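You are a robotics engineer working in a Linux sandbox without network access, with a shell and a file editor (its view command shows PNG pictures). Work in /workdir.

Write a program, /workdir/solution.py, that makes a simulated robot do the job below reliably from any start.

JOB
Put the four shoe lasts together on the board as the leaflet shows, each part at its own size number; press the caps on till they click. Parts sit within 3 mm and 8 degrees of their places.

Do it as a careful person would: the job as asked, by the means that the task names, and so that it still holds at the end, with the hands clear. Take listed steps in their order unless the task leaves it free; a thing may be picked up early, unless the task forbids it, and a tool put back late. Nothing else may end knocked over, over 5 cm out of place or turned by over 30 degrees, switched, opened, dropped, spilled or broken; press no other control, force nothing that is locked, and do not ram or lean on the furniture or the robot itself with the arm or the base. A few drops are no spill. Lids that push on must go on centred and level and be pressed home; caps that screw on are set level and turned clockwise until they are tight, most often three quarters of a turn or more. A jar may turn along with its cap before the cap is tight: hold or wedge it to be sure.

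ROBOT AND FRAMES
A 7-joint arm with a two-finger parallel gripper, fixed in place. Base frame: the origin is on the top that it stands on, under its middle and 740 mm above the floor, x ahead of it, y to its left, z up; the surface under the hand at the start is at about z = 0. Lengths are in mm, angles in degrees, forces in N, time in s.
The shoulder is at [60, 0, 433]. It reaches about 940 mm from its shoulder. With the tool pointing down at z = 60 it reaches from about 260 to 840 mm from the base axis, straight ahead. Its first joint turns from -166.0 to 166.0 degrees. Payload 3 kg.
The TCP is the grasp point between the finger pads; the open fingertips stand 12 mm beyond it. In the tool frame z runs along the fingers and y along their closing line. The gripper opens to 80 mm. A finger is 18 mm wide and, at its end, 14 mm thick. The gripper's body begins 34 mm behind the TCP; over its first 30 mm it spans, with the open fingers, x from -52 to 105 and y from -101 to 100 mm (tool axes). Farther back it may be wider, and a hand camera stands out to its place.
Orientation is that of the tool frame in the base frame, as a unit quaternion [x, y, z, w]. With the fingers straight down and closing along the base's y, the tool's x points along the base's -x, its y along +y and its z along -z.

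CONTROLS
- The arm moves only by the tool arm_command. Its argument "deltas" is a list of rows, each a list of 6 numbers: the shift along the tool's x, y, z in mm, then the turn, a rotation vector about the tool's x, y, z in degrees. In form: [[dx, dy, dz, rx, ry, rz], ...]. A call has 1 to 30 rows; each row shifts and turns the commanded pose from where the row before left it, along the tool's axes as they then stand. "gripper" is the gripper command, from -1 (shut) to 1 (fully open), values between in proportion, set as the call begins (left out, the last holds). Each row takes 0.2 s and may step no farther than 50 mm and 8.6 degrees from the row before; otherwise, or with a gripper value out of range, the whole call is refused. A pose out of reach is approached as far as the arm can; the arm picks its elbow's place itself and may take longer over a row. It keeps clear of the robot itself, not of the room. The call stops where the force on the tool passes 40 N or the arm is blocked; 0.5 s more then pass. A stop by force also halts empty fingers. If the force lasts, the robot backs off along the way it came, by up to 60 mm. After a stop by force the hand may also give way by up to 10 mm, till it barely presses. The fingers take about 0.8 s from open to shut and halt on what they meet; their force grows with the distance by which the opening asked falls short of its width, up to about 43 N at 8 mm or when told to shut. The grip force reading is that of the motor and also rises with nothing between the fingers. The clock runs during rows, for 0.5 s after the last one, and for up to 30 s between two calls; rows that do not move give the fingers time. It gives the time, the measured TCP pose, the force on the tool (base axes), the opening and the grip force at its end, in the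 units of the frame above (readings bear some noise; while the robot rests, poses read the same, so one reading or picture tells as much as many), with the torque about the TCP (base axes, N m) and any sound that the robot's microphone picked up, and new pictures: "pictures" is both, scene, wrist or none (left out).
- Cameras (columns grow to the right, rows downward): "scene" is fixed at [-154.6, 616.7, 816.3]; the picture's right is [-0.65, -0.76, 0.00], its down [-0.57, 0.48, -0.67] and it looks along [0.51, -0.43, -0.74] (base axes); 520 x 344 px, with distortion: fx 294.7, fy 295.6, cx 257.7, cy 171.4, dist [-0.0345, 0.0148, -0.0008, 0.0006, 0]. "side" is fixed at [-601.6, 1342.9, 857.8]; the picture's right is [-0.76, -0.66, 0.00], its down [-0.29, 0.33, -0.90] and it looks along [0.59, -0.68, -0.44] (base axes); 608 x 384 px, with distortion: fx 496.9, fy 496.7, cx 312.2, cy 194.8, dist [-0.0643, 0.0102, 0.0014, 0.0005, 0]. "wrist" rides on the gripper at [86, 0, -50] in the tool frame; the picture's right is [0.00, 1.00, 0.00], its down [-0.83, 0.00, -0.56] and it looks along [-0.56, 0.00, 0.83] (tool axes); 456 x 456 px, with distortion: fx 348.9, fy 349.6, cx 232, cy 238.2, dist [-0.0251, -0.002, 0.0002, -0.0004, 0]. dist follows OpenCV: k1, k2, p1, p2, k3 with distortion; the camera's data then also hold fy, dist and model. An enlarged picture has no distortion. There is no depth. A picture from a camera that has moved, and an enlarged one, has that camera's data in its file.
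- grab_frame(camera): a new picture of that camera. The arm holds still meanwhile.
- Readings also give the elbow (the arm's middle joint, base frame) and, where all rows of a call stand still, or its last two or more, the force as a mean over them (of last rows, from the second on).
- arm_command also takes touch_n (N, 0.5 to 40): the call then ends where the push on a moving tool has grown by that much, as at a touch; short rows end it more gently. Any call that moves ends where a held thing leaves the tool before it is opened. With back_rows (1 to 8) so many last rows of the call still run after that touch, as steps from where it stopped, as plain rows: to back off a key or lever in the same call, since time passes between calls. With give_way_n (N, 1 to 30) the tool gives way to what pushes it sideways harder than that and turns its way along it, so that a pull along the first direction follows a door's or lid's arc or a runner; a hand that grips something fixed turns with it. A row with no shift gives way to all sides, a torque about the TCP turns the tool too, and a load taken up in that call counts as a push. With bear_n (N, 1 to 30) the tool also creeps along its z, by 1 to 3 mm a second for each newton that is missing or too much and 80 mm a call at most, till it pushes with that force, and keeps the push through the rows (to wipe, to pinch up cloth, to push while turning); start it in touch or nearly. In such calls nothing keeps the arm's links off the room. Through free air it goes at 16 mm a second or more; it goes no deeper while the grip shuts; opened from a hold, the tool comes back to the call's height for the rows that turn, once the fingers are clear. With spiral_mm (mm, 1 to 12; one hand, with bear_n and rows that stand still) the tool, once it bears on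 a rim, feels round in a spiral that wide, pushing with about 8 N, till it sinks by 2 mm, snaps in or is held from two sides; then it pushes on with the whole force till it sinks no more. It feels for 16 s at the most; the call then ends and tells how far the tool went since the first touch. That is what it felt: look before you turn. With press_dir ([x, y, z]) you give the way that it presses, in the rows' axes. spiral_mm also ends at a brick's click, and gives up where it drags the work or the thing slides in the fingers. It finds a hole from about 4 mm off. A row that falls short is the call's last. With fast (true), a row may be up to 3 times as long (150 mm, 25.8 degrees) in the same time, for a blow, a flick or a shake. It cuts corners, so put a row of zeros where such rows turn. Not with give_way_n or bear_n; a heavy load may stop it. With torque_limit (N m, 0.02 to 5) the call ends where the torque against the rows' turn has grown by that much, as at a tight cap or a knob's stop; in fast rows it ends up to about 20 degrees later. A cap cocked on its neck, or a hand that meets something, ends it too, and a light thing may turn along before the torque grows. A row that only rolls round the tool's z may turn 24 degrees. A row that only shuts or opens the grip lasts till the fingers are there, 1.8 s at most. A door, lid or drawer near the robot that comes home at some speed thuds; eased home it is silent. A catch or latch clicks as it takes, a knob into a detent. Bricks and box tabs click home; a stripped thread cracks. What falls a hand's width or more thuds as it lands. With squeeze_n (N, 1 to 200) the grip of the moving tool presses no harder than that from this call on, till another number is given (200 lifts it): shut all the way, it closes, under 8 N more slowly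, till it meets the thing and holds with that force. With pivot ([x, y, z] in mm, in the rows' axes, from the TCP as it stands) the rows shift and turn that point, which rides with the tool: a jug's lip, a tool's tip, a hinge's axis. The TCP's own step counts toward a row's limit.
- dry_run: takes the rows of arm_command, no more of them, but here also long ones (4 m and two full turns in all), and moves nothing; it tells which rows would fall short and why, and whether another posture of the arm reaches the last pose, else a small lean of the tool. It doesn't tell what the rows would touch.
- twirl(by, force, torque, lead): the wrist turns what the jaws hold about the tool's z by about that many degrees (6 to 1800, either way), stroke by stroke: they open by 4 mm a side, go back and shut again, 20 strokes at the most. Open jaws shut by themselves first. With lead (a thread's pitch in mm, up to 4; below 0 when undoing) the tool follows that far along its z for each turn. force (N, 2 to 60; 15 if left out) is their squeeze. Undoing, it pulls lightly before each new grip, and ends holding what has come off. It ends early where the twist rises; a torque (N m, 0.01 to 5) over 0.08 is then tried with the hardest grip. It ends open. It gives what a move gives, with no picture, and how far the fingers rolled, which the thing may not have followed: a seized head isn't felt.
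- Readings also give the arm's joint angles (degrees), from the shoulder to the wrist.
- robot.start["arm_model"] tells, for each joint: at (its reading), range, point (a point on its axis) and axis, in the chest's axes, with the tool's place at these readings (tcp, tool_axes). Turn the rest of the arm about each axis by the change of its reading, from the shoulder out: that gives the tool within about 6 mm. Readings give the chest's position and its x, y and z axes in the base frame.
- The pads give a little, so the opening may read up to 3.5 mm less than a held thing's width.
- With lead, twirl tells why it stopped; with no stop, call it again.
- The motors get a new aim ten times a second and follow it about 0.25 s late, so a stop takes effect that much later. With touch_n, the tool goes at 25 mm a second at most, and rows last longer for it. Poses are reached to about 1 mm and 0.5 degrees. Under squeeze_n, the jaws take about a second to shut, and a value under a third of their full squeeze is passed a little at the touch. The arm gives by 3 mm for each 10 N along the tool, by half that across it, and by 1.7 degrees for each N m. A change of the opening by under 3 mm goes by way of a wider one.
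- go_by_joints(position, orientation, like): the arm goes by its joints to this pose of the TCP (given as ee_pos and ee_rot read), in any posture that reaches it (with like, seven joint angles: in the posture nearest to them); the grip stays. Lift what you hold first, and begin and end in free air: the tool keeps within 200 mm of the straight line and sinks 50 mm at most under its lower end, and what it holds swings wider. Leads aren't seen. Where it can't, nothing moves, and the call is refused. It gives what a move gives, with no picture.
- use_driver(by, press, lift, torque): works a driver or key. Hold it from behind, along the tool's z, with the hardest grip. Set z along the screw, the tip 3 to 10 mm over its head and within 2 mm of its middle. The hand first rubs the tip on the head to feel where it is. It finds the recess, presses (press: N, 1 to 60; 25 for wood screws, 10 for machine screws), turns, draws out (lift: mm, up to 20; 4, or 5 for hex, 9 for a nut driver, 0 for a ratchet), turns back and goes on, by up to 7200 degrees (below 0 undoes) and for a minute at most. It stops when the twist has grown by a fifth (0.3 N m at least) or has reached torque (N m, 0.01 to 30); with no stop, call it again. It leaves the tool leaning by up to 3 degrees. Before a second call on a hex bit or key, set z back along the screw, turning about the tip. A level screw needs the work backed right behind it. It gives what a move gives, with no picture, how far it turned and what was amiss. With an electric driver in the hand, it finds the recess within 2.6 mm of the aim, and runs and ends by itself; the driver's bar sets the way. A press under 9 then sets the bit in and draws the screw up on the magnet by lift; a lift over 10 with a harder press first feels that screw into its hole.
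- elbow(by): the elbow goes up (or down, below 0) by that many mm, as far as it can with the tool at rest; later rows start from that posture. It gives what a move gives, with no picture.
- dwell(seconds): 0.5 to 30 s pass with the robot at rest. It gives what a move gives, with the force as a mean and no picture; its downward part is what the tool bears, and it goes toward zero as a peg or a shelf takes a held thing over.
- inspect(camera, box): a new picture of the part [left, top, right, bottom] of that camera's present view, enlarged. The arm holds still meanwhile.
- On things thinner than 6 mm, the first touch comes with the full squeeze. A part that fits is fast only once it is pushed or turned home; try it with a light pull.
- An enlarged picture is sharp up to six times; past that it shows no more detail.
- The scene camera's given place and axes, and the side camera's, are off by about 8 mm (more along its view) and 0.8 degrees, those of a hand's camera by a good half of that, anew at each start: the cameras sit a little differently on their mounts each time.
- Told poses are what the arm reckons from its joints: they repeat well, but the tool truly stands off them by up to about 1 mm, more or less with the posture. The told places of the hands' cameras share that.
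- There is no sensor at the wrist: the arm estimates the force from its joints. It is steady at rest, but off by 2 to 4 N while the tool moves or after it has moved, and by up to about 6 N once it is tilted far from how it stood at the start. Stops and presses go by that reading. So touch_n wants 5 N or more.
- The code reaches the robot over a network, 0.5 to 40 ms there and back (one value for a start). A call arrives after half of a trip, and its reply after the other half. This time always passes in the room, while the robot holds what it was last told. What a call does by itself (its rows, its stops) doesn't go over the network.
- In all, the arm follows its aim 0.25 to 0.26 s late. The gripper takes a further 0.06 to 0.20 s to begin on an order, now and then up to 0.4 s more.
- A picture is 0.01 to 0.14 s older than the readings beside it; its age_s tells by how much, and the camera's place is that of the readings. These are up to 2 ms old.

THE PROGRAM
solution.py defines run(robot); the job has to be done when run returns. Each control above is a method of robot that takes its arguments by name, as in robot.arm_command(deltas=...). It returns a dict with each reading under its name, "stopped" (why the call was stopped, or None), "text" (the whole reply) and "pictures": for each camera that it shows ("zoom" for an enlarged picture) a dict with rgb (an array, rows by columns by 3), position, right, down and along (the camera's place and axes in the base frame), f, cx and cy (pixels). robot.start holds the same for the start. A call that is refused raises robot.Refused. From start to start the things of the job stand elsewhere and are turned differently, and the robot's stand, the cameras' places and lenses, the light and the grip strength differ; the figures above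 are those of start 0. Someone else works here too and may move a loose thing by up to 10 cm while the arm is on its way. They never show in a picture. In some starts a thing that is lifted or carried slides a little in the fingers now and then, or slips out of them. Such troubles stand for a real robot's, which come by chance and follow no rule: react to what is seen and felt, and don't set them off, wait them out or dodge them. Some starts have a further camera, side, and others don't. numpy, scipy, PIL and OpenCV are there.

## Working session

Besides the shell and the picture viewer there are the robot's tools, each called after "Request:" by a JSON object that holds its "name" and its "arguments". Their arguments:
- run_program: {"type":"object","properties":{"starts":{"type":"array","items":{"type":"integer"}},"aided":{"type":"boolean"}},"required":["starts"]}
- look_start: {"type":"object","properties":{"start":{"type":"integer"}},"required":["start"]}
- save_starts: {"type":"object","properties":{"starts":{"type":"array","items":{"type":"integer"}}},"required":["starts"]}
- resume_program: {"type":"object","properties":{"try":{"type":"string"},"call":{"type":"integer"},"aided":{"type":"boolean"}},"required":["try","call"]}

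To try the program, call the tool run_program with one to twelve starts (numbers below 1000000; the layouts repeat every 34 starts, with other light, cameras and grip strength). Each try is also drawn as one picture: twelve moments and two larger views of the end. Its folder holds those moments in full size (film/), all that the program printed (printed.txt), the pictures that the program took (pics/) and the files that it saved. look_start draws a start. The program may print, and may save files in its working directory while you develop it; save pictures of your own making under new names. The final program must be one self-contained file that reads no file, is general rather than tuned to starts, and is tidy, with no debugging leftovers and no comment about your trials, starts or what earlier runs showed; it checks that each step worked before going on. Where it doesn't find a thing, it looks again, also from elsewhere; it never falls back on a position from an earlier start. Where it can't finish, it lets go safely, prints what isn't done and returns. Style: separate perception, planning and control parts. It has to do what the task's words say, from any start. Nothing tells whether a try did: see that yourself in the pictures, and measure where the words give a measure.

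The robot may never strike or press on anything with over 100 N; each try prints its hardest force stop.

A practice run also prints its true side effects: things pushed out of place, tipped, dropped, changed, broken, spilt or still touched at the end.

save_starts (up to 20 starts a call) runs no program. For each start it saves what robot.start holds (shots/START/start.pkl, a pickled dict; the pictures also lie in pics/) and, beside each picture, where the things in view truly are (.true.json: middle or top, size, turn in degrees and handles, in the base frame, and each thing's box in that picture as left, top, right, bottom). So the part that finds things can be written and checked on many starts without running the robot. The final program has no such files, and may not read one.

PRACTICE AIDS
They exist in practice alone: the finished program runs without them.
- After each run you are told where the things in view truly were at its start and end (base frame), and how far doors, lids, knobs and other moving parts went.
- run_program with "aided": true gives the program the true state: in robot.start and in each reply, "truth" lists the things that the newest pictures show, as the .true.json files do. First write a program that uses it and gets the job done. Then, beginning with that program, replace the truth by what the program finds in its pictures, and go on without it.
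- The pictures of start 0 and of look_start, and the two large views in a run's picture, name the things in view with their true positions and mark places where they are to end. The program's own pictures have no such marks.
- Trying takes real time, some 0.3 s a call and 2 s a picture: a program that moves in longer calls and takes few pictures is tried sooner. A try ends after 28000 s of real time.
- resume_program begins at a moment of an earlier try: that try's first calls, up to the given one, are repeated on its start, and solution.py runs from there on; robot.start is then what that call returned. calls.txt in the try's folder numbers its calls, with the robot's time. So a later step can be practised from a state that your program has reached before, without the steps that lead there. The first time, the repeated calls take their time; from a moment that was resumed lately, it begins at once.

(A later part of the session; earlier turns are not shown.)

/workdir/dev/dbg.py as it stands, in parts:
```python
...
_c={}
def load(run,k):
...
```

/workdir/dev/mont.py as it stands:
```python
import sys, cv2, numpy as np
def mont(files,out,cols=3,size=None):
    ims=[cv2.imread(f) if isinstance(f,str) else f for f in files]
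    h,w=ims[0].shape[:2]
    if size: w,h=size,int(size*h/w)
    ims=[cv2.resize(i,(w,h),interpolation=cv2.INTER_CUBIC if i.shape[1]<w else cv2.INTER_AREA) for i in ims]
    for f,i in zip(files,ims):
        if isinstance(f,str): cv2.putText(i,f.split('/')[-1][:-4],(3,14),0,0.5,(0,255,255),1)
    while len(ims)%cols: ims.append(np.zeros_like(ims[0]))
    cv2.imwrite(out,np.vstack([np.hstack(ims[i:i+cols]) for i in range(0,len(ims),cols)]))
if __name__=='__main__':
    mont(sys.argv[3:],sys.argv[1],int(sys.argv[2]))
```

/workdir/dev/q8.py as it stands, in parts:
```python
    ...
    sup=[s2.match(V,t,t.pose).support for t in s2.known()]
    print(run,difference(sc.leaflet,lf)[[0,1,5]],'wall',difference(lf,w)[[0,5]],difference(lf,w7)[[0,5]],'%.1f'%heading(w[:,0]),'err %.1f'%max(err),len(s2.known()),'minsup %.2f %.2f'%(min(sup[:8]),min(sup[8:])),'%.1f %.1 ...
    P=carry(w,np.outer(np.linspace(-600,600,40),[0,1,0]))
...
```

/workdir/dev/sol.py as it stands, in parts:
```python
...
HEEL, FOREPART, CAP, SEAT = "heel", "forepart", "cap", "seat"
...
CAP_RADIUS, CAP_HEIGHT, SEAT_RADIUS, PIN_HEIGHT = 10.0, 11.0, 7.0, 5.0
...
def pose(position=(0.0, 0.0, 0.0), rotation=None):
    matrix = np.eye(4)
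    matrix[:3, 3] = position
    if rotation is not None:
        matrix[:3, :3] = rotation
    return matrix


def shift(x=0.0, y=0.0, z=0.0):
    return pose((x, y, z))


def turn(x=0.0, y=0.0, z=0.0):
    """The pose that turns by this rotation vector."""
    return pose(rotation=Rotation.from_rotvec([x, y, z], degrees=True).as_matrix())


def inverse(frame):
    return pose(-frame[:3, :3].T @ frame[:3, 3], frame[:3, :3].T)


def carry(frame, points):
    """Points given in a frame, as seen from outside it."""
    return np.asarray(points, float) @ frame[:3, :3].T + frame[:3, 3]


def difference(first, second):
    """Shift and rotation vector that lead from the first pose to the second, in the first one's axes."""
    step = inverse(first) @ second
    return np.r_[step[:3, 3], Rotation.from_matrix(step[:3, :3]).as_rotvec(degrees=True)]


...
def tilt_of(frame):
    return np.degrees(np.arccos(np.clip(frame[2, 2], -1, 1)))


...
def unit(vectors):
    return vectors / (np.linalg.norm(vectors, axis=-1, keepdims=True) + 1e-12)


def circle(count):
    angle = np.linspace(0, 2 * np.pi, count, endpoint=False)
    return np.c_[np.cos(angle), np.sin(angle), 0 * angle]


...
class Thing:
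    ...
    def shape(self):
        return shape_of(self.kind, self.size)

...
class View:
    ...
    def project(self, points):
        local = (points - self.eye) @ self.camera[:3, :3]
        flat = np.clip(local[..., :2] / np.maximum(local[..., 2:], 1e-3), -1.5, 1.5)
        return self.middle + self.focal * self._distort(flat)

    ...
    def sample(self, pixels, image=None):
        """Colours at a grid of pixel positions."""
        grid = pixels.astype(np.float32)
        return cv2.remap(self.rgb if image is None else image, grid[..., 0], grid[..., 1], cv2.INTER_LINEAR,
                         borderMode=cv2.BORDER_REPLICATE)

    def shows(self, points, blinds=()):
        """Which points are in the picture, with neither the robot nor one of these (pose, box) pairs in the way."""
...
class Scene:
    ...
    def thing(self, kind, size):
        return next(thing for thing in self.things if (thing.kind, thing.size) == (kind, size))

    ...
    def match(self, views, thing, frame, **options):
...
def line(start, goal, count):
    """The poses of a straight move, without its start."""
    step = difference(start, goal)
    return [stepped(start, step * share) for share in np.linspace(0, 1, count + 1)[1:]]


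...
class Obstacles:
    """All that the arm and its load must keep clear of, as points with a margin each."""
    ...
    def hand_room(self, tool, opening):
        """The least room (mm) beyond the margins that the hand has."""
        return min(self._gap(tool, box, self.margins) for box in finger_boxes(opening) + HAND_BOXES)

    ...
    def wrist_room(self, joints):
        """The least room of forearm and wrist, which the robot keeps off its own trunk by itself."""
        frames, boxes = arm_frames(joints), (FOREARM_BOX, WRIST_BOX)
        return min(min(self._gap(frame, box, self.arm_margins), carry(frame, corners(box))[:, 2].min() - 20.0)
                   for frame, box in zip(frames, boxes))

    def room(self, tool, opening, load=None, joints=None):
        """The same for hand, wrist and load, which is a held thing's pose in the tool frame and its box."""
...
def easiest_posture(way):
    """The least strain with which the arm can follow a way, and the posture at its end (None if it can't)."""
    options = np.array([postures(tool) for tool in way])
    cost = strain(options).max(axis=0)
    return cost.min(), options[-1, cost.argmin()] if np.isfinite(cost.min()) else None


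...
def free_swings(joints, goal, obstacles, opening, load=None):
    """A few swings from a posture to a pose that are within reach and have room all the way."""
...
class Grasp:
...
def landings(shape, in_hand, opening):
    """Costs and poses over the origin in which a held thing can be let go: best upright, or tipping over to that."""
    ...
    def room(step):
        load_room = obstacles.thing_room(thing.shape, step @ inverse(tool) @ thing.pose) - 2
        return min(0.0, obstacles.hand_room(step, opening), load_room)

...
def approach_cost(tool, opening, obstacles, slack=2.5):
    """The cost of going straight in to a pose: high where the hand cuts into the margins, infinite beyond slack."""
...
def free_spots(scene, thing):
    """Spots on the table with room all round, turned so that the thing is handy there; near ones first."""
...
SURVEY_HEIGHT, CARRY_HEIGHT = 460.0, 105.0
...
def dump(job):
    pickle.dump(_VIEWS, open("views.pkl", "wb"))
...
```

```bash
cd /workdir && cat dev/m4_dev.py dev/x2.py dev/d3.py dev/d4.py dev/d5.py dev/dbg.py dev/lg.sh dev/q.sh dev/p7.py dev/p10.py dev/lay.py
```

```text
import pickle, time
_LOG = []; _VIEWS = []
def log(*a):
    with np.printoptions(precision=2, suppress=True, linewidth=200):
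        _LOG.append(" ".join(f"{x:.2f}" if isinstance(x, float) else str(x) for x in a))
    open("log.txt", "a").write(_LOG[-1] + "\n")
_JOB = []
def keep(arm, view):
    if arm.reply['time'] > 3600: raise RuntimeError('practice time cap')
    import copy
    job = _JOB[0] if _JOB else None
    st = None
    if job and job.scene:
        st = dict(things=[(t.kind, t.size, t.pose, t.placed) for t in job.scene.things], board=job.scene.board, leaflet=job.scene.leaflet, wall=job.scene.wall, table=job.scene.table,
                  held=job.held and (job.held.kind, job.held.size), in_hand=job.in_hand)
    pic = dict(rgb=view.raw.astype(np.uint8), f=view.focal[0], fy=view.focal[1], cx=view.middle[0] + .5, cy=view.middle[1] + .5, dist=view.distortion,
               position=view.told[:3, 3], right=view.told[:3, 0], down=view.told[:3, 1], along=view.told[:3, 2])
    _VIEWS.append(dict(pic=pic, opening=arm.opening, mount=arm.mount_error, gains=arm.gains, state=st, t=arm.reply["time"]))
    log(f"  [view {len(_VIEWS) - 1} t={arm.reply['time']}]")
def dump(job):
    pickle.dump(_VIEWS, open("views.pkl", "wb"))
_init = Job.__init__
def _new(self, robot):
    _init(self, robot); _JOB.append(self)
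Job.__init__ = _new
def dev_swing(arm, q0, t0, goal):
    dq = arm.joints - q0
    pts = np.array([tool_of(q0 + dq * s)[:3, 3] for s in np.linspace(0, 1, 12)])
    want = 0.8 + max(np.linalg.norm(np.diff(pts, axis=0), axis=1).sum() / 260, np.abs(dq).max() / 43)
    took = arm.reply["time"] - t0
    if arm.reply["stopped"] or np.abs(arm.joints - goal).max() > 8:
        log(" SWING", q0, goal, arm.joints, arm.reply["stopped"], arm.opening)
    log(f"  [swing {took:.1f} {want:.1f}]")


# practice only: lets held things fall during a carry
_rng = None; _drops = []
_bring = Job.bring_over
def _bring_drop(self, goals, opening, ahead=0.0):
    global _rng
    arm = self.arm
    if _rng is None: _rng = np.random.default_rng(int(abs(arm.robot.start["ee_pos"][1] * 1000 + arm.robot.start["pictures"]["wrist"]["rgb"].sum())) + SALT)
    name = str(self.held)
    if isinstance(goals, list) and name not in _drops and _rng.random() < CHANCE[self.held.kind]:
        _drops.append(name)
        self.relax()
        high = self.holding(shift(z=max(45.0, CARRY_HEIGHT - goals[0][2, 3])) @ goals[0])
        swing = next(free_swings(arm.joints, high, *self.surroundings()), None)
        if swing and len(swing) > 4:
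            k = int(_rng.integers(2, len(swing) - 1))
            arm.withdraw(swing[:k])
            lean = _rng.uniform(-1, 1, 2) * 22
            arm.withdraw([shift(z=25) @ arm.pose @ turn(*lean)])
            arm.follow([shift(*(swing[k + 1][:3, 3] - swing[k - 1][:3, 3])) @ arm.pose], gripper=1.0)
            arm.grip(0.0)
            log("DROPPED", name, arm.pose[:3, 3])
            raise Trouble("practice drop")
    return _bring(self, goals, opening, ahead)
Job.bring_over = _bring_drop
CHANCE = {HEEL: 0.5, FOREPART: 0.5, CAP: 0.6}; SALT = 0
import sys; sys.path.insert(0,'dev')
from dbg import *
from p8fn import blame, NAMES
run,k,kind,size=sys.argv[1],int(sys.argv[2]),sys.argv[3],int(sys.argv[4])
v,sc,held=load(run,k); th=sc.thing(kind,size); print(th.pose[:3,3],tilt_of(th.pose), sc.board[:3,3],heading(sc.board[:,0]))
ob=Obstacles(sc,without=[th]); R=[]
for g in loose_grasps(th,sc.ground):
    tool=g.at(th.pose); way=approach(tool)
    hr=min(ob.hand_room(w,g.opening) for w in way)
    c,j=easiest_posture(way[::2]) if hr>-25 else (np.inf,None)
    R.append((min(hr,ob.wrist_room(j) if j is not None else -99),hr,g,j))
for r,hr,g,j in sorted(R,key=lambda r:-r[0])[:8]:
    tool=g.at(th.pose)
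    b=min((blame(sc,ob,w,box),n,k) for k,w in enumerate(approach(tool)) for box,n in zip(finger_boxes(g.opening)+HAND_BOXES,NAMES))
    w=min((blame(sc,ob,f,box),n) for f,box,n in zip(arm_frames(j),(FOREARM_BOX,WRIST_BOX),('forearm','wrist'))) if j is not None else ((0,'unreach'),'')
    print('    cost %.1f yaw %.0f up %.0f roll %.0f aside %.0f | %.1f %s %s k%d | %.1f %s %s'%(g.cost,yaw_of(tool),np.degrees(np.arcsin(tool[2,0])),np.degrees(np.arcsin(tool[2,1])),g.aside,*b[0],b[1],b[2],*w[0],w[1]), j if j is None else j.round())
for g in itertools.islice(pick_plans(sc,th,False),8):
    tool=g.at(th.pose); o10=Obstacles(sc,margin=10.)
    j0=easiest_posture([v.tool])[1]
    print(round(g.cost,1),round(yaw_of(tool)),round(180-tilt_of(tool)),'swings',len(list(free_swings(j0,backed_off(tool),o10,80.))), 'room', o10.room(backed_off(tool),80.))
import sys; sys.path.insert(0,'dev')
from dbg import *
from p8fn import blame, NAMES
run,k,kind,size=sys.argv[1],int(sys.argv[2]),sys.argv[3],int(sys.argv[4]); q=np.array(list(map(float,sys.argv[5:12]))); op=float(sys.argv[12])
v,sc,held=load(run,k); th=sc.thing(kind,size)
ob=Obstacles(sc,without=[th],margin=0.)
fo,wr,tool=arm_frames(q); print('tool',tool[:3,3],'yaw',yaw_of(tool),'lean',180-tilt_of(tool),'thing',th.pose[:3,3],tilt_of(th.pose))
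for f,box,n in [(tool,b,n) for b,n in zip(finger_boxes(op)+HAND_BOXES,NAMES)]+[(fo,FOREARM_BOX,'forearm'),(wr,WRIST_BOX,'wrist')]:
    print(n,'%.1f %s'%blame(sc,ob,f,box),'| own %.1f'%box_distance(carry(inverse(f)@th.pose,th.shape.skin),box).min())
import sys; sys.path.insert(0,'dev')
from dbg import *
for a in sys.argv[1:]:
    run,k,kind,size=a.split(':'); D=None
    v,sc,held=load(run,int(k)); sc.table=_t if (_t:=__import__('dbg')._c[run][int(k)]['state'].get('table')) is not None else sc.table; th=sc.thing(kind,int(size))
    t=time.process_time(); g=next(pick_plans(sc,th,False),None); t1=time.process_time()
    print(a,th.centre,'tilt %.0f'%tilt_of(th.pose),'t %.1f'%(t1-t))
    if g:
        c,f=next(landings(th.shape,inverse(g.tool),g.width+20)); tool=g.at(th.pose)
        w=lift(th,tool,g.width,Obstacles(sc,without=[th]))
        print('   grasp cost %.1f lean %.0f w %.0f | landing cost %.1f tilt %.0f lean %.0f | rise %.0f'%(g.cost,180-tilt_of(tool),g.width,c,tilt_of(f),180-tilt_of(f@g.tool),w[0][2,3]-tool[2,3]))
    else:
        for s,e in itertools.islice(shoves(sc,th),2): print('   shove',carry(inverse(sc.board),s[:3,3]),carry(inverse(sc.board),e[:3,3]),'yaw %.0f lean %.0f'%(yaw_of(inverse(sc.board)@s),180-tilt_of(s)),'t %.1f'%(time.process_time()-t1))
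import sys,time,pickle; sys.path.insert(0,'dev')
import sol
from sol import *
from mont import mont
sol.log=lambda *a:None
np.set_printoptions(suppress=True,linewidth=200,precision=2)
_c={}
def load(run,k):
    if run not in _c: _c[run]=pickle.load(open(f'runs/{run}/views.pkl','rb'))
    d=_c[run][k]; v=View(d['pic'],d['opening']); v.opening=d['opening']; last=_c[run][-1]
    v.calibrate(last['mount']); v.balance(last['gains']); st=d['state']; sc=held=None
    if st:
        sc=Scene(st['board'],st['leaflet'],st.get('wall',st['leaflet']@shift(x=-193)))
        for t,(a,b,p,pl) in zip(sc.things,st['things']): t.pose,t.placed=p,pl
        sc.table=st.get('table',sc.table) if len(st.get('table',[]))>8 else np.vstack([sc.table]+[t.centre[:2] for t in sc.known()])
        if st['held']: held=sc.thing(*st['held']); held.pose=v.tool@st['in_hand']
    return v,sc,held
def draw(v,items,scale=1.5,gain=1.3,reach=2):
    im=cv2.resize((v.rgb*gain).clip(0,255).astype(np.uint8)[...,::-1],None,fx=scale,fy=scale,interpolation=cv2.INTER_CUBIC)
    for th,T,hid in items:
        P,N,g,_=measure_outline(v,th,T,reach,np.zeros_like(v.green) if hid is None else hid)
        for p,n,e in zip(P,N,g):
            a=(v.project(p)+.5)*scale-.5
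            if np.isfinite(e):
                b=(v.project(p+n*e*5)+.5)*scale-.5; cv2.line(im,tuple(np.round(a).astype(int)),tuple(np.round(b).astype(int)),(0,0,255) if e>0 else (255,200,0),1)
            else: cv2.circle(im,tuple(np.round(a).astype(int)),1,(255,0,255),-1)
    return im
def show(run,ks,out='pics/a.png',cols=3,scale=1.1,gain=1.3,model=True):
    ims=[]
    for k in ks:
        v,sc,held=load(run,k); im=draw(v,[(t,t.pose,sc.hidden(v,t)) for t in sc.known()] if sc and model else [],scale,gain)
        cv2.putText(im,str(k),(4,16),0,.6,(0,255,255),1); ims.append(im)
    mont(ims,out,cols)
if __name__=='__main__': show(sys.argv[1],list(map(int,sys.argv[2:])))
# usage: lg.sh RUN from to   (condensed log with view numbers)
awk '/^  \[view/{v=$2; next} /^  \[/{next} /^  follow/{next} /^ relax/{next} {print v":"$0}' runs/$1/log.txt | sed 's/np.float64//g; s/array//g; s/  */ /g' | sed -n "$2,$3p" | cut -c1-170
sh dev/lg.sh $1 1 2000 | grep -v "entry\|seated\|down \[\| board\|confirm\| width\|at grasp\|in hand\|hover\|seat \|pressed\|joints allow\|^[0-9]*:ches\|as much as was\|^[0-9]*:search.*False \[.*\]$" | cut -c1-170
import sys; sys.path.insert(0,'dev')
from lay import *
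for s in map(int,sys.argv[1:]):
    sc=scene_of(s); out=[]; t=time.time()
    for kind in (HEEL,FOREPART,CAP):
        due=[th for th in sc.things if th.kind==kind and th.pose is not None]
        while due:
            th,g=next(((th,g) for th in due if (g:=next(pick_plans(sc,th,True),None))),(due[0],None))
            if g is None:
                g=next(pick_plans(sc,th,False),None); out.append(f"{th} {th.centre[:2].round()} "+(f'MOVE {g.cost:.1f}' if g else 'NONE '+str([str(b) for b in blockers(sc,th)])))
            due.remove(th); th.pose=goal_of(sc,th); th.placed=True
    if out: print(s,out,round(time.time()-t,1))
"""Monte Carlo: dropped things at rest; how many have a plan."""
import sys; sys.path.insert(0,'dev')
from lay import *
import sol
sol.log=lambda *a:None
def rest_down(shape,rng):
    H=shape.hull-shape.mass; d=unit(rng.normal(size=3)); h=(H@d).max()
    for st in (0.15,0.06,0.02,0.005):
        for _ in range(60):
            c=unit(d+st*rng.normal(size=(12,3))); hh=(H@c.T).max(axis=0)
            if hh.min()<h: d,h=c[hh.argmin()],hh.min()
    return d
def drop(seed,kind):
    rng=np.random.default_rng(seed); s=int(rng.integers(34)); sc=scene_of(s)
    order=[HEEL,FOREPART,CAP]; size=int(rng.choice(SIZES)); th=sc.thing(kind,size)
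    for t in sc.things:
        if t is not th and (order.index(t.kind)<order.index(kind) or (t.kind==kind and rng.random()<.5)):
            t.pose=goal_of(sc,t); t.placed=True
    if th.pose is None: th.pose=shift(300,300)
    a,b=th.centre,goal_of(sc,th)[:3,3]; ob=Obstacles(sc,without=[th],margin=0.)
    for _ in range(500):
        u=rng.random(); ba,bb=heading(a-SHOULDER),heading(b-SHOULDER); ra,rb=(np.linalg.norm((p-SHOULDER)[:2]) for p in (a,b))
        p=around_shoulder(ba+(bb-ba)*u,max(330,ra+(rb-ra)*u))[:3,3]+np.r_[rng.normal(size=2)*rng.choice([30,60,110]),0]
        d=rest_down(th.shape,rng) if rng.random()<.7 else np.array([0,0,-1.])
        if d[2]<-.99: d=np.array([0,0,-1.])
        F=turn(z=rng.uniform(0,360))@levelling(d); F=shift(*(p-carry(F,th.shape.mass))[:2],-carry(F,th.shape.hull)[:,2].min())@F
        g=sc.ground(carry(F,th.shape.hull))
        if g.min()!=g.max(): continue
        F=shift(z=g.max())@F
        if ob.tree.query(carry(F,th.shape.skin[::3]))[0].min()<4.5 or (box_distance(carry(inverse(F),ob.points),th.shape.box)<-4).any(): continue
        L=carry(inverse(sc.leaflet),p)
        if L[0]<0 and abs(L[1])<215 or carry(ob.to_wall,p)[0]<30 or np.linalg.norm(p[:2]-SHOULDER[:2])<130 or p[0]<0: continue
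        if any(box_distance(carry(inverse(o.pose),p+[0,0,20]),o.shape.box)<0 for o in sc.known(but=th)): continue
        th.pose=F; return s,sc,th
if __name__=='__main__':
    kind=sys.argv[1]; bad=[]; N=range(int(sys.argv[2]),int(sys.argv[3])) if len(sys.argv)==4 else list(map(int,sys.argv[2].split(',')))
    for seed in N:
        s,sc,th=drop(seed,kind)
        if not (next(pick_plans(sc,th,True),None) or next(pick_plans(sc,th,False),None) or next(blockers(sc,th),None) or next(shoves(sc,th),None)):
            bad.append(seed); print(seed,'lay',s,th,th.centre.round(),'board',carry(inverse(sc.board),th.centre).round(),'leaf',carry(inverse(sc.leaflet),th.centre)[0].round(),'up',th.pose[2,:3].round(1),flush=True)
    print(kind,len(bad),'of',len(N),','.join(map(str,bad)))
import sys; sys.path.insert(0,'dev')
from q1 import *
import os
def build():
    out={}
    for s in range(34):
        st=pickle.load(open(f'shots/{s}/start.pkl','rb')); V=[]
        for c in ('scene','wrist'):
            v=View(st['pictures'][c],80.)
            if c=='scene': v.fingers=[(shift(z=5000),finger_boxes(80)[0])]
            V.append(v)
        g=grey_gains(V)
        for v in V: v.balance(g)
        T=truth(s); lf=[t for t in T if t['name']=='leaflet']; b=rough_board(V)
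        F=shift(*lf[0]['centre'][:2])@turn(z=lf[0]['yaw']-90)@shift(x=LEAFLET_DEPTH/2) if lf else None
        if b is None and F is None: print(s,'nothing'); continue
        if b is None: b=F@shift(133,0,14); print(s,'no board')
        if F is None: F=find_leaflet(V,b)
        out[s]=(b,F,T)
    pickle.dump(out,open('dev/lay.pkl','wb'))
def scene_of(s):
    b,F,T=pickle.load(open('dev/lay.pkl','rb'))[s]; sc=Scene(b,F,F@shift(x={13:-235}.get(s,-200))); caps=list(SIZES)
    for t in T:
        if t['name']=='size cap': sc.thing(CAP,caps.pop()).pose=shift(*t['centre'][:2])
        elif t['name']!='leaflet':
            k=HEEL if 'heel' in t['name'] else FOREPART
            z=min(SIZES,key=lambda z:abs(np.ptp(shape_of(k,z).box[:,0])-t['size'][1])); th=sc.thing(k,z)
            th.pose=shift(*t['centre'][:2])@turn(z=t['yaw']-90)@shift(x=-th.shape.box[:,0].mean())
    sc.note_table(sc.known()); return sc
if __name__=='__main__':
    build()
    sc=scene_of(20); print([(str(t),t.pose[:2,3].round(),round(heading(t.pose[:,0]))) for t in sc.known()][4:8])
    v,sc,_=load('016_start20',11); print([(str(t),t.pose[:2,3].round(),round(heading(t.pose[:,0]))) for t in sc.known()][4:8])
```

```bash
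cd /workdir && ls runs | tail -12 && sh dev/q.sh 023_start1 | grep -n -B8 -A4 "STOP.*force\|STOP.*40" | head -60; cat dev/p8fn.py
```

```text
020_start8
021_start37
021_start41
021_start42
021_start44
021_start48
021_start58
022_start7
023_start0
023_start1
023_start14
023_start8
62-120: fold [ 67.5 15.6 -4. 136.5 33.9 29.3 71.8] None [ 538.14 -111.26 14.2 ]
63-120:take cap 27 [294.35 437.81 -0. ] tilt 0.00 cost 1.50 lean 15.00 t 660.20
64-124: WRIST no [ 538.14 -111.26 14.2 ] [10 -3]
65-124:take cap 25 [ 538.14 -111.26 0. ] tilt 0.00 cost 0.00 lean 0.00 t 684.10
66-126:DROPPED cap 25 [410.8 42.6 157.2]
67-126:TROUBLE cap 25: practice drop
68-131: identify cap 25 0.89 ((180.0), ([432.43, 103.47, 11. ]))
69-131:take cap 25 [432.43 103.47 11. ] tilt 180.00 cost 2.88 lean 10.00 t 729.00
70:134: STOP [ -3. 24. -6. 145. -116. 30. -8.] [465.5, -99.2, 115.3] [-0.8, 0.2, -1.5] 19.10 stopped in row 16: the force on the tool passed its limit at 40 N (the
71-134:TROUBLE cap 25: the arm stopped: stopped in row 16: the force on the tool passed its limit at 40 N (the readings are from after the stop); the commanded pose is now t
72-135: set down cap 25 [ 462.81 -177.57 22.49] -83.49 tilt 113.09 lean 55.39
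73-140: identify cap 25 0.91 ((90.00000031499793), ([ 467.12, -182.24, 10. ]))
74-140:take cap 25 [ 467.12 -182.24 10. ] tilt 90.00 cost 1.61 lean 15.00 t 794.60
import sys,collections; sys.path.insert(0,'dev')
from lay import *
NAMES=['tip','shank','tip','shank','palm','block','camera','stalk','flange']
def blame(sc,ob,frame,box):
    d=box_distance(carry(inverse(frame),ob.points),box)-ob.margins; o=carry(frame,corners(box)); p=ob.points[d.argmin()]
    return min((d.min(),'pt leaf%s z%d'%(carry(inverse(sc.leaflet),p)[:2].round(),p[2]) if abs(carry(inverse(sc.leaflet),p)[1])<212 and carry(inverse(sc.leaflet),p)[0]<1 else 'pt %s'%p.round()),(carry(ob.to_wall,o)[:,0].min()-ob.wall_margin,'wall'),(o[:,2].min()-1,'table'),(box_distance(carry(ob.to_board,o),BOARD_BOX).min()-1,'board'))
```

```bash
cd /workdir && sh dev/q.sh 023_start8 | grep -n -B5 -A3 "STOP" | grep -v "search" | head -70
```

```text
4-15:take heel 23 [ 67.7 381.59 -0. ] tilt 0.00 cost 0.00 lean 0.00 t 77.10
5-17:DROPPED heel 23 [276.2 275. 164.6]
6-17:TROUBLE heel 23: practice drop
7-22: identify heel 23 [0.88 0.53 0.46 0.43 0.41 0.46 0.35] 102.48 [166.87 243.22 39.56]
8-22:take heel 23 [166.87 243.22 39.56] tilt 102.48 cost 5.33 lean 36.89 t 124.70
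9:24: STOP [ 54. 37. 12. 148. 9. 32. 30.] [125.1, 256.3, 34.3] [0.5, 0.0, -3.3] 62.90 stopped in row 2: the force on the tool passed its limit at 40 N (the 
10-24:TROUBLE heel 23: the arm stopped: stopped in row 2: the force on the tool passed its limit at 40 N (the readings are from after the stop); the commanded pose is now th
11:24: STOP [ 54. 34. 12. 149. 9. 34. 30.] [125.4, 256.2, 47.8] [0.8, -0.6, -3.6] 62.90 egrees)
12-25: set down heel 23 [ 72.3 397.19 69.33] 46.48 tilt 41.96 lean 64.53
13-26: WRIST no [ 46.19 311.19 357.26] [ 10 10 10 10 10 10 2 -21 -39 -51 -65 -73]
14-26: WRIST no [ 46.19 311.19 357.26] [ 10 10 10 10 10 10 10 -14 -39 -50 -66 -69 -73]
--
47-44: identify heel 25 [0.65 0.96 0.73 0.41 0.38 0.39 0.37] 102.91 [459.2 7.04 26.82]
48-44:take heel 25 [459.2 7.04 26.82] tilt 102.91 cost 1.39 lean 11.49 t 326.90
49-47: set down heel 25 [ 432.93 -167.48 13.73] -110.00 tilt 28.61 lean 65.00
50-51: identify heel 25 [0.68 0.95 0.77 0.49 0.41 0.39 0.37] 0.36 [ 420.58 -158.91 -1.34]
51-51:take heel 27 [ 45.34 510.76 0. ] tilt 0.00 cost 0.00 lean 0.00 t 386.30
52:53: STOP [ 38. 40. 51. 132. -58. 36. -78.] [16.8, 492.4, 149.3] [0.5, -0.7, -1.7] 0.00 stopped in row 5: the held thing left the tool; the commanded pose is 
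53-53:TROUBLE heel 27: the arm stopped: stopped in row 5: the held thing left the tool; the commanded pose is now the measured one
54-58: identify heel 27 [0.57 0.63 0.96 0.48 0.43 0.42 0.38] 0.71 [ 50.73 520.98 -0.8 ]
55-58:take heel 27 [ 50.43 520.84 -0. ] tilt 0.00 cost 0.00 lean 0.00 t 433.10
--
109-185:take cap 25 [530.06 139.09 11. ] tilt 180.00 cost 2.33 lean 20.00 t 1123.60
110-186:TROUBLE cap 25: it is no longer where it was
111-187:take cap 27 [107.05 679.37 0. ] tilt 0.00 cost 0.00 lean 0.00 t 1136.50
112-191:take cap 21 [-36.88 389.38 -0. ] tilt 0.00 cost 0.00 lean 0.00 t 1172.90
113-195:take cap 25 [530.68 138.97 -0. ] tilt 0.00 cost 1.50 lean 15.00 t 1203.60
114:198: STOP [ 18. 30. 12. 165. 0. -32. -17.] [365.7, 201.9, 110.0] [-1.3, 0.8, 1.0] 18.80 rees)
115-198:TROUBLE cap 25: the arm stopped: out of reach
116-199: set down cap 25 [500.67 -61.93 0.99] 82.00 tilt 0.07 lean 25.00
117-204: identify cap 25 0.84 ((180.0), ([500.43, -59.57, 11. ]))
```

```bash
cd /workdir && sh dev/q.sh 023_start8 | sed -n '100,140p'; sh dev/lg.sh 023_start1 1 2000 | grep "^13[1-5]:"
```

```text
167: identify cap 21 0.89 ((0.0), ([-36.88, 389.38, -0. ]))
167:take cap 23 [ 599.23 -100.69 -0. ] tilt 0.00 cost 0.00 lean 0.00 t 1014.30
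171:take cap 25 [638.34 -87.08 -0. ] tilt 0.00 cost 0.00 lean 0.00 t 1038.10
173:DROPPED cap 25 [467.2 150.9 170.9]
173:TROUBLE cap 25: practice drop
178: identify cap 25 0.80 ((180.0), ([525.71, 161.44, 11. ]))
178:take cap 25 [525.71 161.44 11. ] tilt 180.00 cost 8.61 lean 50.00 t 1081.20
180:TROUBLE cap 25: the fingers did not close on it
185: identify cap 25 0.77 ((180.0), ([530.06, 139.09, 11. ]))
185:take cap 25 [530.06 139.09 11. ] tilt 180.00 cost 2.33 lean 20.00 t 1123.60
186:TROUBLE cap 25: it is no longer where it was
187:take cap 27 [107.05 679.37 0. ] tilt 0.00 cost 0.00 lean 0.00 t 1136.50
191:take cap 21 [-36.88 389.38 -0. ] tilt 0.00 cost 0.00 lean 0.00 t 1172.90
195:take cap 25 [530.68 138.97 -0. ] tilt 0.00 cost 1.50 lean 15.00 t 1203.60
198: STOP [ 18. 30. 12. 165. 0. -32. -17.] [365.7, 201.9, 110.0] [-1.3, 0.8, 1.0] 18.80 rees)
198:TROUBLE cap 25: the arm stopped: out of reach
199: set down cap 25 [500.67 -61.93 0.99] 82.00 tilt 0.07 lean 25.00
204: identify cap 25 0.84 ((180.0), ([500.43, -59.57, 11. ]))
204:take cap 25 [500.43 -59.57 11. ] tilt 180.00 cost 3.23 lean 50.00 t 1271.90
207: set down cap 25 [497.73 -97.13 14.91] 7.41 tilt 108.37 lean 20.00
211: identify cap 25 0.87 ((90.00000040340804), ([ 498.05, -103.27, 10. ]))
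211:take cap 25 [ 498.05 -103.27 10. ] tilt 90.00 cost 1.71 lean 15.00 t 1324.50
214: set down cap 25 [494.37 -95.48 8.17] 79.06 tilt 34.23 lean 40.00
218: identify cap 25 0.80 ((0.0), ([490.72, -99.88, -0. ]))
218:take cap 25 [490.72 -99.88 -0. ] tilt 0.00 cost 0.00 lean 0.00 t 1360.20
222: SWING [ 9.5 3. 22.2 163.2 -5.8 14. -7.9] [ 37.69 2.39 -4.3 162.94 0.71 14.68 -12.5 ] [ 29.2 2.3 3.7 163.1 -1.6 14.5 -10.7] None 80.00
131: identify cap 25 0.89 ((180.0), ([432.43, 103.47, 11. ]))
131:take cap 25 [432.43 103.47 11. ] tilt 180.00 cost 2.88 lean 10.00 t 729.00
132: hover [-0.61 -0.05 0. 0. 0. -0. ] 0.94 1.00 [ 27.5 23.8 -15.2 161.2 -20.5 -15.3 24.5]
133: at grasp [-0.63 0.08 0. -0. 0. 0. ] 0.72 1.00 [ 0.11 -0.43 0.19 0.12 -0.14 0.03]
133: width 19.10 19.98 31.40
134: in hand [-0.35 0.05 0.14 0.18 1.06 0. ] 0.71 0.45 19.10
134: STOP [ -3. 24. -6. 145. -116. 30. -8.] [465.5, -99.2, 115.3] [-0.8, 0.2, -1.5] 19.10 stopped in row 16: the force on the tool passed its limit at 40 N (the
134:TROUBLE cap 25: the arm stopped: stopped in row 16: the force on the tool passed its limit at 40 N (the readings are from after the stop); the commanded pose is now t
135: in hand [-0.19 0.01 0.15 0.1 0.59 0. ] 0.94 0.50 19.10
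135: set down cap 25 [ 462.81 -177.57 22.49] -83.49 tilt 113.09 lean 55.39
```

```bash
cd /workdir && export OMP_NUM_THREADS=1 OPENBLAS_NUM_THREADS=1 && python dev/dbg.py 023_start8 179 180 185 186 195 196
```

```text
(no output)
```

View /workdir/pics/a.png

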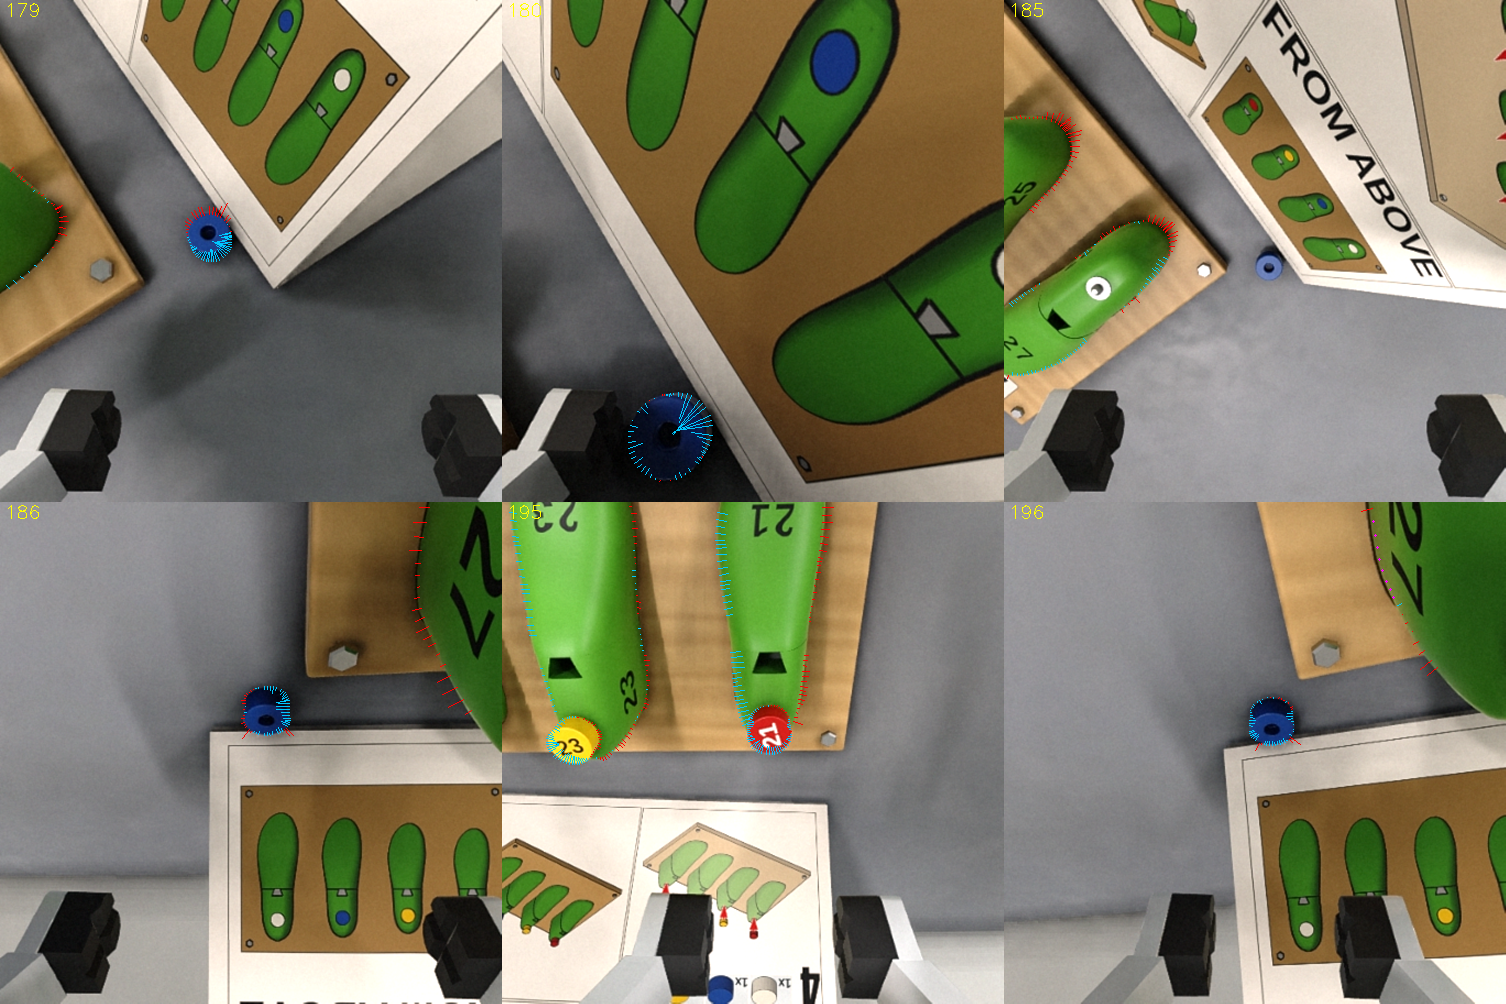

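```bash
cd /workdir && export OMP_NUM_THREADS=1 OPENBLAS_NUM_THREADS=1 && cat > dev/e1.py <<'E'
import sys; sys.path.insert(0,'dev')
from dbg import *
ims=[]
for k in (179,180,186,196,197):
    v,sc,held=load('023_start8',k); th=sc.thing(CAP,25)
    T=th.pose if tilt_of(th.pose)<90 else th.pose@shift(z=CAP_HEIGHT)@turn(y=180)
    m=sc.match([v],th,T); end=m.pose@shift(z=CAP_HEIGHT)
    rings = np.array([5.6, 6.4, 7.2])[:, None, None] * circle(48)
    c=v.sample(v.project(carry(end,rings))).reshape(-1,3); d,l=np.percentile(c,[6,94],axis=0)
    print(k,m.support,'facing',unit(v.eye-end[:3,3])[2],(l-d).max()/l.max(),d,l)
    g=np.stack(np.meshgrid(np.linspace(-13,13,260),np.linspace(-13,13,260),[0.]),-1)[:,:,0]
    im=(v.sample(v.project(carry(end,g)))*1.5).clip(0,255).astype(np.uint8)[...,::-1].copy()
    for r in (5.6,7.2,10): cv2.circle(im,(130,130),int(r*10),(0,255,255),1)
    ims.append(im)
for k,z in ((195,21),(195,23)):
    v,sc,held=load('023_start8',k); th=sc.thing(CAP,z); end=sc.match([v],th,th.pose).pose@shift(z=CAP_HEIGHT)
    im=(v.sample(v.project(carry(end,g)))*1.0).clip(0,255).astype(np.uint8)[...,::-1].copy()
    for r in (5.6,7.2,10): cv2.circle(im,(130,130),int(r*10),(0,255,255),1)
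    ims.append(im)
mont(ims,'pics/a.png',4)
E
python dev/e1.py
```

```text
179 0.8751697502719479 facing 0.9335506980224106 0.06364235453481665 [ 21.14  47.06 103.69] [ 25.28  52.66 110.73]
180 0.8035188470562926 facing 0.9639491275189278 0.6589145907129799 [ 4.55  8.09 20.72] [11.17 23.19 60.74]
186 0.9267619341769612 facing 0.6655396933884111 0.3026544505455688 [11.37 25.89 65.45] [16.48 39.95 93.85]
196 0.9389059922691837 facing 0.7161733598331473 0.08185853432534027 [15.44 39.46 92.2 ] [ 19.4   44.58 100.42]
197 0.8686754460008607 facing 0.3073281189374347 0.2890482715484715 [18.41 24.98 41.92] [22.54 29.47 58.97]
```

View /workdir/pics/a.png

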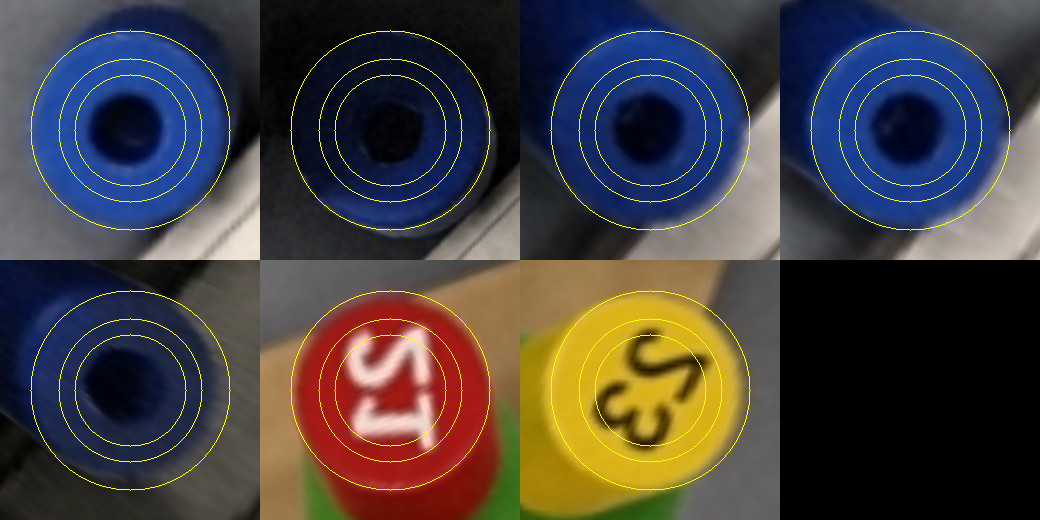

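```bash
cd /workdir && export OMP_NUM_THREADS=1 OPENBLAS_NUM_THREADS=1 && cat > dev/e2.py <<'E'
import sys,glob,os; sys.path.insert(0,'dev')
from dbg import *
import dbg
R=[]
g=np.stack(np.meshgrid(np.linspace(-12,12,96),np.linspace(-12,12,96),[0.]),-1)[:,:,0]
for p in sorted(glob.glob('runs/0[12]*/views.pkl')):
    run=p.split('/')[1]
    if int(run[:3])<14: continue
    try: load(run,0)
    except Exception as e: print(run,'skip',e); continue
    for k in range(len(dbg._c[run])):
        st=dbg._c[run][k]['state']
        if not st: continue
        v=None
        for a,b,P,pl in st['things']:
            if a!=CAP or P is None or (st['held'] and tuple(st['held'])==(a,b)): continue
            if abs(P[2,2]-1)<1e-3 and (k%7): continue
            if v is None: v,sc,held=load(run,k)
            th=sc.thing(CAP,b); swap=shift(z=CAP_HEIGHT)@turn(y=180)
            f,T,num=max(((unit(v.eye-o[:3,3])@o[:3,2],o,n) for o,n in ((P,1),(P@swap,0))),key=lambda o:o[0])
            if f<.35 or np.linalg.norm(v.eye-P[:3,3])>340 or not v.shows(carry(P,th.shape.points)).all(): continue
            m=sc.match([v],th,T)
            if m.support<.6 or np.abs(difference(T,m.pose)[:3]).max()>3: continue
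            end=m.pose@shift(z=CAP_HEIGHT)
            rings=np.array([5.6,6.4,7.2])[:,None,None]*circle(48)
            R.append(dict(run=run,k=k,size=b,num=num,f=f,d=np.linalg.norm(v.eye-P[:3,3]),c=v.sample(v.project(carry(end,rings))),im=v.sample(v.project(carry(end,g)))))
    del dbg._c[run]
pickle.dump(R,open('dev/e2.pkl','wb')); print(len(R),sum(r['num'] for r in R))
E
time python dev/e2.py
```

```text
263 229
real	0m10.838s
user	0m6.674s
sys	0m2.529s
```

```bash
cd /workdir && export OMP_NUM_THREADS=1 OPENBLAS_NUM_THREADS=1 && cat > dev/e3.py <<'E'
import sys; sys.path.insert(0,'dev')
from dbg import *
R=pickle.load(open('dev/e2.pkl','rb'))
def old(c):
    d,l=np.percentile(c.reshape(-1,3),[6,94],axis=0); return (l-d).max()/l.max()
def new(c):
    s=ndimage.median_filter(c,size=(1,13,1),mode='wrap')
    return np.percentile(np.abs(c-s).max(axis=2)/(s.max(axis=2)+10),94)
for n in (0,1):
    for f in (old,new):
        x=np.array([f(r['c']) for r in R if r['num']==n]); print(n,f.__name__,np.sort(x)[:14] if n else np.sort(x)[-14:])
S=sorted([r for r in R if r['num']==1],key=lambda r:new(r['c']))[:20]+sorted([r for r in R if r['num']==0],key=lambda r:-new(r['c']))[:10]
ims=[]
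for r in S:
    im=cv2.resize((r['im']*1.3).clip(0,255).astype(np.uint8)[...,::-1],(140,140)); cv2.putText(im,'%.2f %.2f'%(old(r['c']),new(r['c'])),(2,12),0,.45,(0,255,255),1); cv2.putText(im,'%.2f %d'%(r['f'],r['d']),(2,134),0,.45,(0,255,255),1); ims.append(im)
mont(ims,'pics/a.png',10)
E
python dev/e3.py
```

```text
0 old [0.2  0.25 0.29 0.29 0.3  0.31 0.34 0.35 0.35 0.37 0.37 0.4  0.49 0.66]
0 new [0.04 0.04 0.05 0.05 0.06 0.06 0.06 0.07 0.08 0.08 0.08 0.09 0.11 0.31]
1 old [0.06 0.08 0.2  0.22 0.24 0.24 0.26 0.26 0.29 0.3  0.3  0.3  0.31 0.32]
1 new [0.02 0.03 0.03 0.05 0.06 0.08 0.12 0.12 0.14 0.15 0.15 0.15 0.16 0.16]
```

View /workdir/pics/a.png

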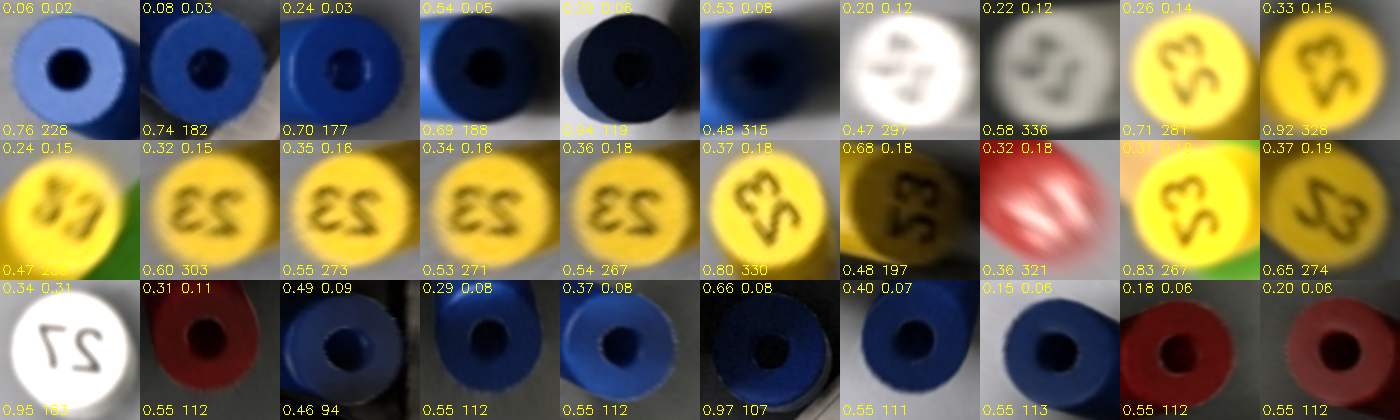

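```bash
cd /workdir && export OMP_NUM_THREADS=1 OPENBLAS_NUM_THREADS=1 && cat > dev/e4.py <<'E'
import sys; sys.path.insert(0,'dev')
from dbg import *
R=pickle.load(open('dev/e2.pkl','rb'))
def stat(r,radii,pc=94,w=13):
    p=(np.array(radii)[:,None,None]*circle(48))[...,:2]; p=((p+12)/24*95).astype(np.float32)
    c=cv2.remap(r['im'],p[...,0],p[...,1],cv2.INTER_LINEAR)
    s=ndimage.median_filter(c,size=(1,w,1),mode='wrap')
    return np.percentile(np.abs(c-s).max(axis=2)/(s.max(axis=2)+10),pc)
b=lambda r:stat(r,(5.6,6.4,7.2))
for r in sorted([r for r in R if r['num']==1],key=b)[:6]: r['num']=0
max([r for r in R if r['num']==0 and r['size']==27],key=b)['num']=1
for radii in ((5.6,6.4,7.2),(5.0,5.7,6.4),(4.8,5.4,6.0),(5.2,5.8)):
  for pc in (88,94):
    print(radii,pc,np.sort([stat(r,radii,pc) for r in R if r['num']==0])[-5:],np.sort([stat(r,radii,pc) for r in R if r['num']==1])[:5])
E
python dev/e4.py
```

```text
(5.6, 6.4, 7.2) 88 [0.06 0.06 0.07 0.07 0.07] [0.08 0.08 0.1  0.1  0.11]
(5.6, 6.4, 7.2) 94 [0.08 0.08 0.09 0.09 0.1 ] [0.12 0.12 0.14 0.14 0.15]
(5.0, 5.7, 6.4) 88 [0.07 0.07 0.08 0.08 0.1 ] [0.1  0.11 0.13 0.13 0.13]
(5.0, 5.7, 6.4) 94 [0.11 0.11 0.13 0.14 0.14] [0.13 0.15 0.15 0.17 0.17]
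(4.8, 5.4, 6.0) 88 [0.08 0.09 0.09 0.1  0.11] [0.1  0.12 0.13 0.13 0.14]
(4.8, 5.4, 6.0) 94 [0.14 0.14 0.14 0.14 0.19] [0.15 0.15 0.16 0.16 0.17]
(5.2, 5.8) 88 [0.07 0.08 0.08 0.08 0.11] [0.08 0.11 0.13 0.13 0.14]
(5.2, 5.8) 94 [0.12 0.15 0.15 0.18 0.18] [0.15 0.15 0.15 0.17 0.17]
```

```bash
cd /workdir && export OMP_NUM_THREADS=1 OPENBLAS_NUM_THREADS=1 && cat > dev/e5.py <<'E'
import sys; sys.path.insert(0,'dev')
from dbg import *
v,sc,held=load('023_start1',134); v2,sc2,h2=load('023_start1',135)
inh=inverse(v.tool)@held.pose
ob=Obstacles(sc,without=[held],margin=10.); load_=(inh,held.shape.box)
j=easiest_posture([v.tool])[1]; print(v.tool[:3,3],j,'start',ob.hand_room(v.tool,19),ob.wrist_room(j),ob.room(v.tool,19,load_,j))
ob0=Obstacles(sc,without=[held],margin=0.)
spots, best = free_spots(sc, held), landings(held.shape, inh, 39)
goals = (spot @ landing for _, landing in itertools.islice(best, 0, 60, 12) for spot in spots)
n=0
for goal in goals:
    if approach_cost(goal@inverse(inh),39,ob0,slack=1.)==np.inf: continue
    high=shift(z=max(45.0, CARRY_HEIGHT - goal[2, 3])) @ goal@inverse(inh)
    print('goal',goal[:3,3],'room',ob.room(high,19,load_))
    for way in free_swings(j,high,ob,19,load_):
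        fine=[s for e in itertools.pairwise([v.tool]+way) for s in line(*e,4)]
        print('  ',len(way),np.array([ob.hand_room(t,19) for t in way]).round().astype(int),'fine min',min(ob.hand_room(t,19) for t in fine), 'nearest to stop',min(np.linalg.norm(t[:3,3]-[463,-99,112]) for t in fine))
    n+=1
    if n>2: break
E
python dev/e5.py
```

```text
[418.63 101.04 123.53] [ 19.16  20.45  -1.75 162.38   3.64 -12.49   4.  ] start 10.0 10.0 10.0
goal [ 462.24 -178.11   26.73] room 10.0
   24 [10 10 10 10 10 10 10 10  9  5  2  2  4  7 10 10 10 10 10 10 10 10 10 10] fine min 1.9965703122740308 nearest to stop 68.71061197785353
goal [ 467.51 -186.07   26.73] room 10.0
   20 [10 10 10 10 10 10 10 10 10 10 10  9 10 10 10 10 10 10 10 10] fine min 8.142405622588221 nearest to stop 68.8099999764687
   22 [10 10 10 10 10 10 10 10 10 10 10 10 10 10 10 10 10 10 10 10 10 10] fine min 10.0 nearest to stop 87.49229387260867
goal [ 463.64 -185.28   26.73] room 10.0
   24 [10 10 10 10 10 10 10 10 10 10  7  3  9 10 10 10 10 10 10 10 10 10 10 10] fine min 2.512780900174773 nearest to stop 68.84144798415947
   25 [10 10 10 10 10 10 10 10 10 10 10 10  4 10 10 10 10 10 10 10 10 10 10 10 10] fine min 2.201949456959605 nearest to stop 89.92197931063623
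```

```bash
cd /workdir && grep -n -A8 "view 134 " runs/023_start1/log.txt | cut -c1-260; grep -n -B4 -A2 "40 N" runs/023_start1/calls.txt | cut -c1-420
```

```text
415:  [view 134 t=738.0]
416- in hand [-0.35  0.05  0.14  0.18  1.06  0.  ] 0.71 0.45 19.10
417- STOP [  -3.   24.   -6.  145. -116.   30.   -8.] [465.5, -99.2, 115.3] [-0.8, 0.2, -1.5] 19.10 stopped in row 16: the force on the tool passed its limit at 40 N (the
418-TROUBLE cap 25: the arm stopped: stopped in row 16: the force on the tool passed its limit at 40 N (the readings are from after the stop); the commanded pose is now the measured one
419-  [view 135 t=743.2]
420- in hand [-0.19  0.01  0.15  0.1   0.59  0.  ] 0.94 0.50 19.10
421- relax [  -3.4   23.6   -5.8  144.9 -115.6   29.7   -8.8] [465.81 -99.94 114.93]
422-  [swing 1.8 1.7]
423-  [swing 1.6 1.7]
```

```bash
cd /workdir && grep -n "73[89]\.\|74[0-3]\." runs/023_start1/calls.txt | cut -c1-500 | head; ls runs/023_start1 runs/023_start1/film
```

```text
562:562 738.0 s arm_command
563:563 738.0 s grab_frame
564:564 738.3 s dry_run
565:565 742.3 s arm_command
566:566 743.2 s arm_command
567:567 743.2 s grab_frame
runs/023_start1:
calls.txt
film
film.png
log.txt
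pics
printed.txt
solution.py
views.pkl

runs/023_start1/film:
00_0s.png
01_50s.png
02_76s.png
03_116s.png
04_151s.png
05_218s.png
06_275s.png
07_386s.png
08_486s.png
09_668s.png
10_783s.png
11_885s.png
```

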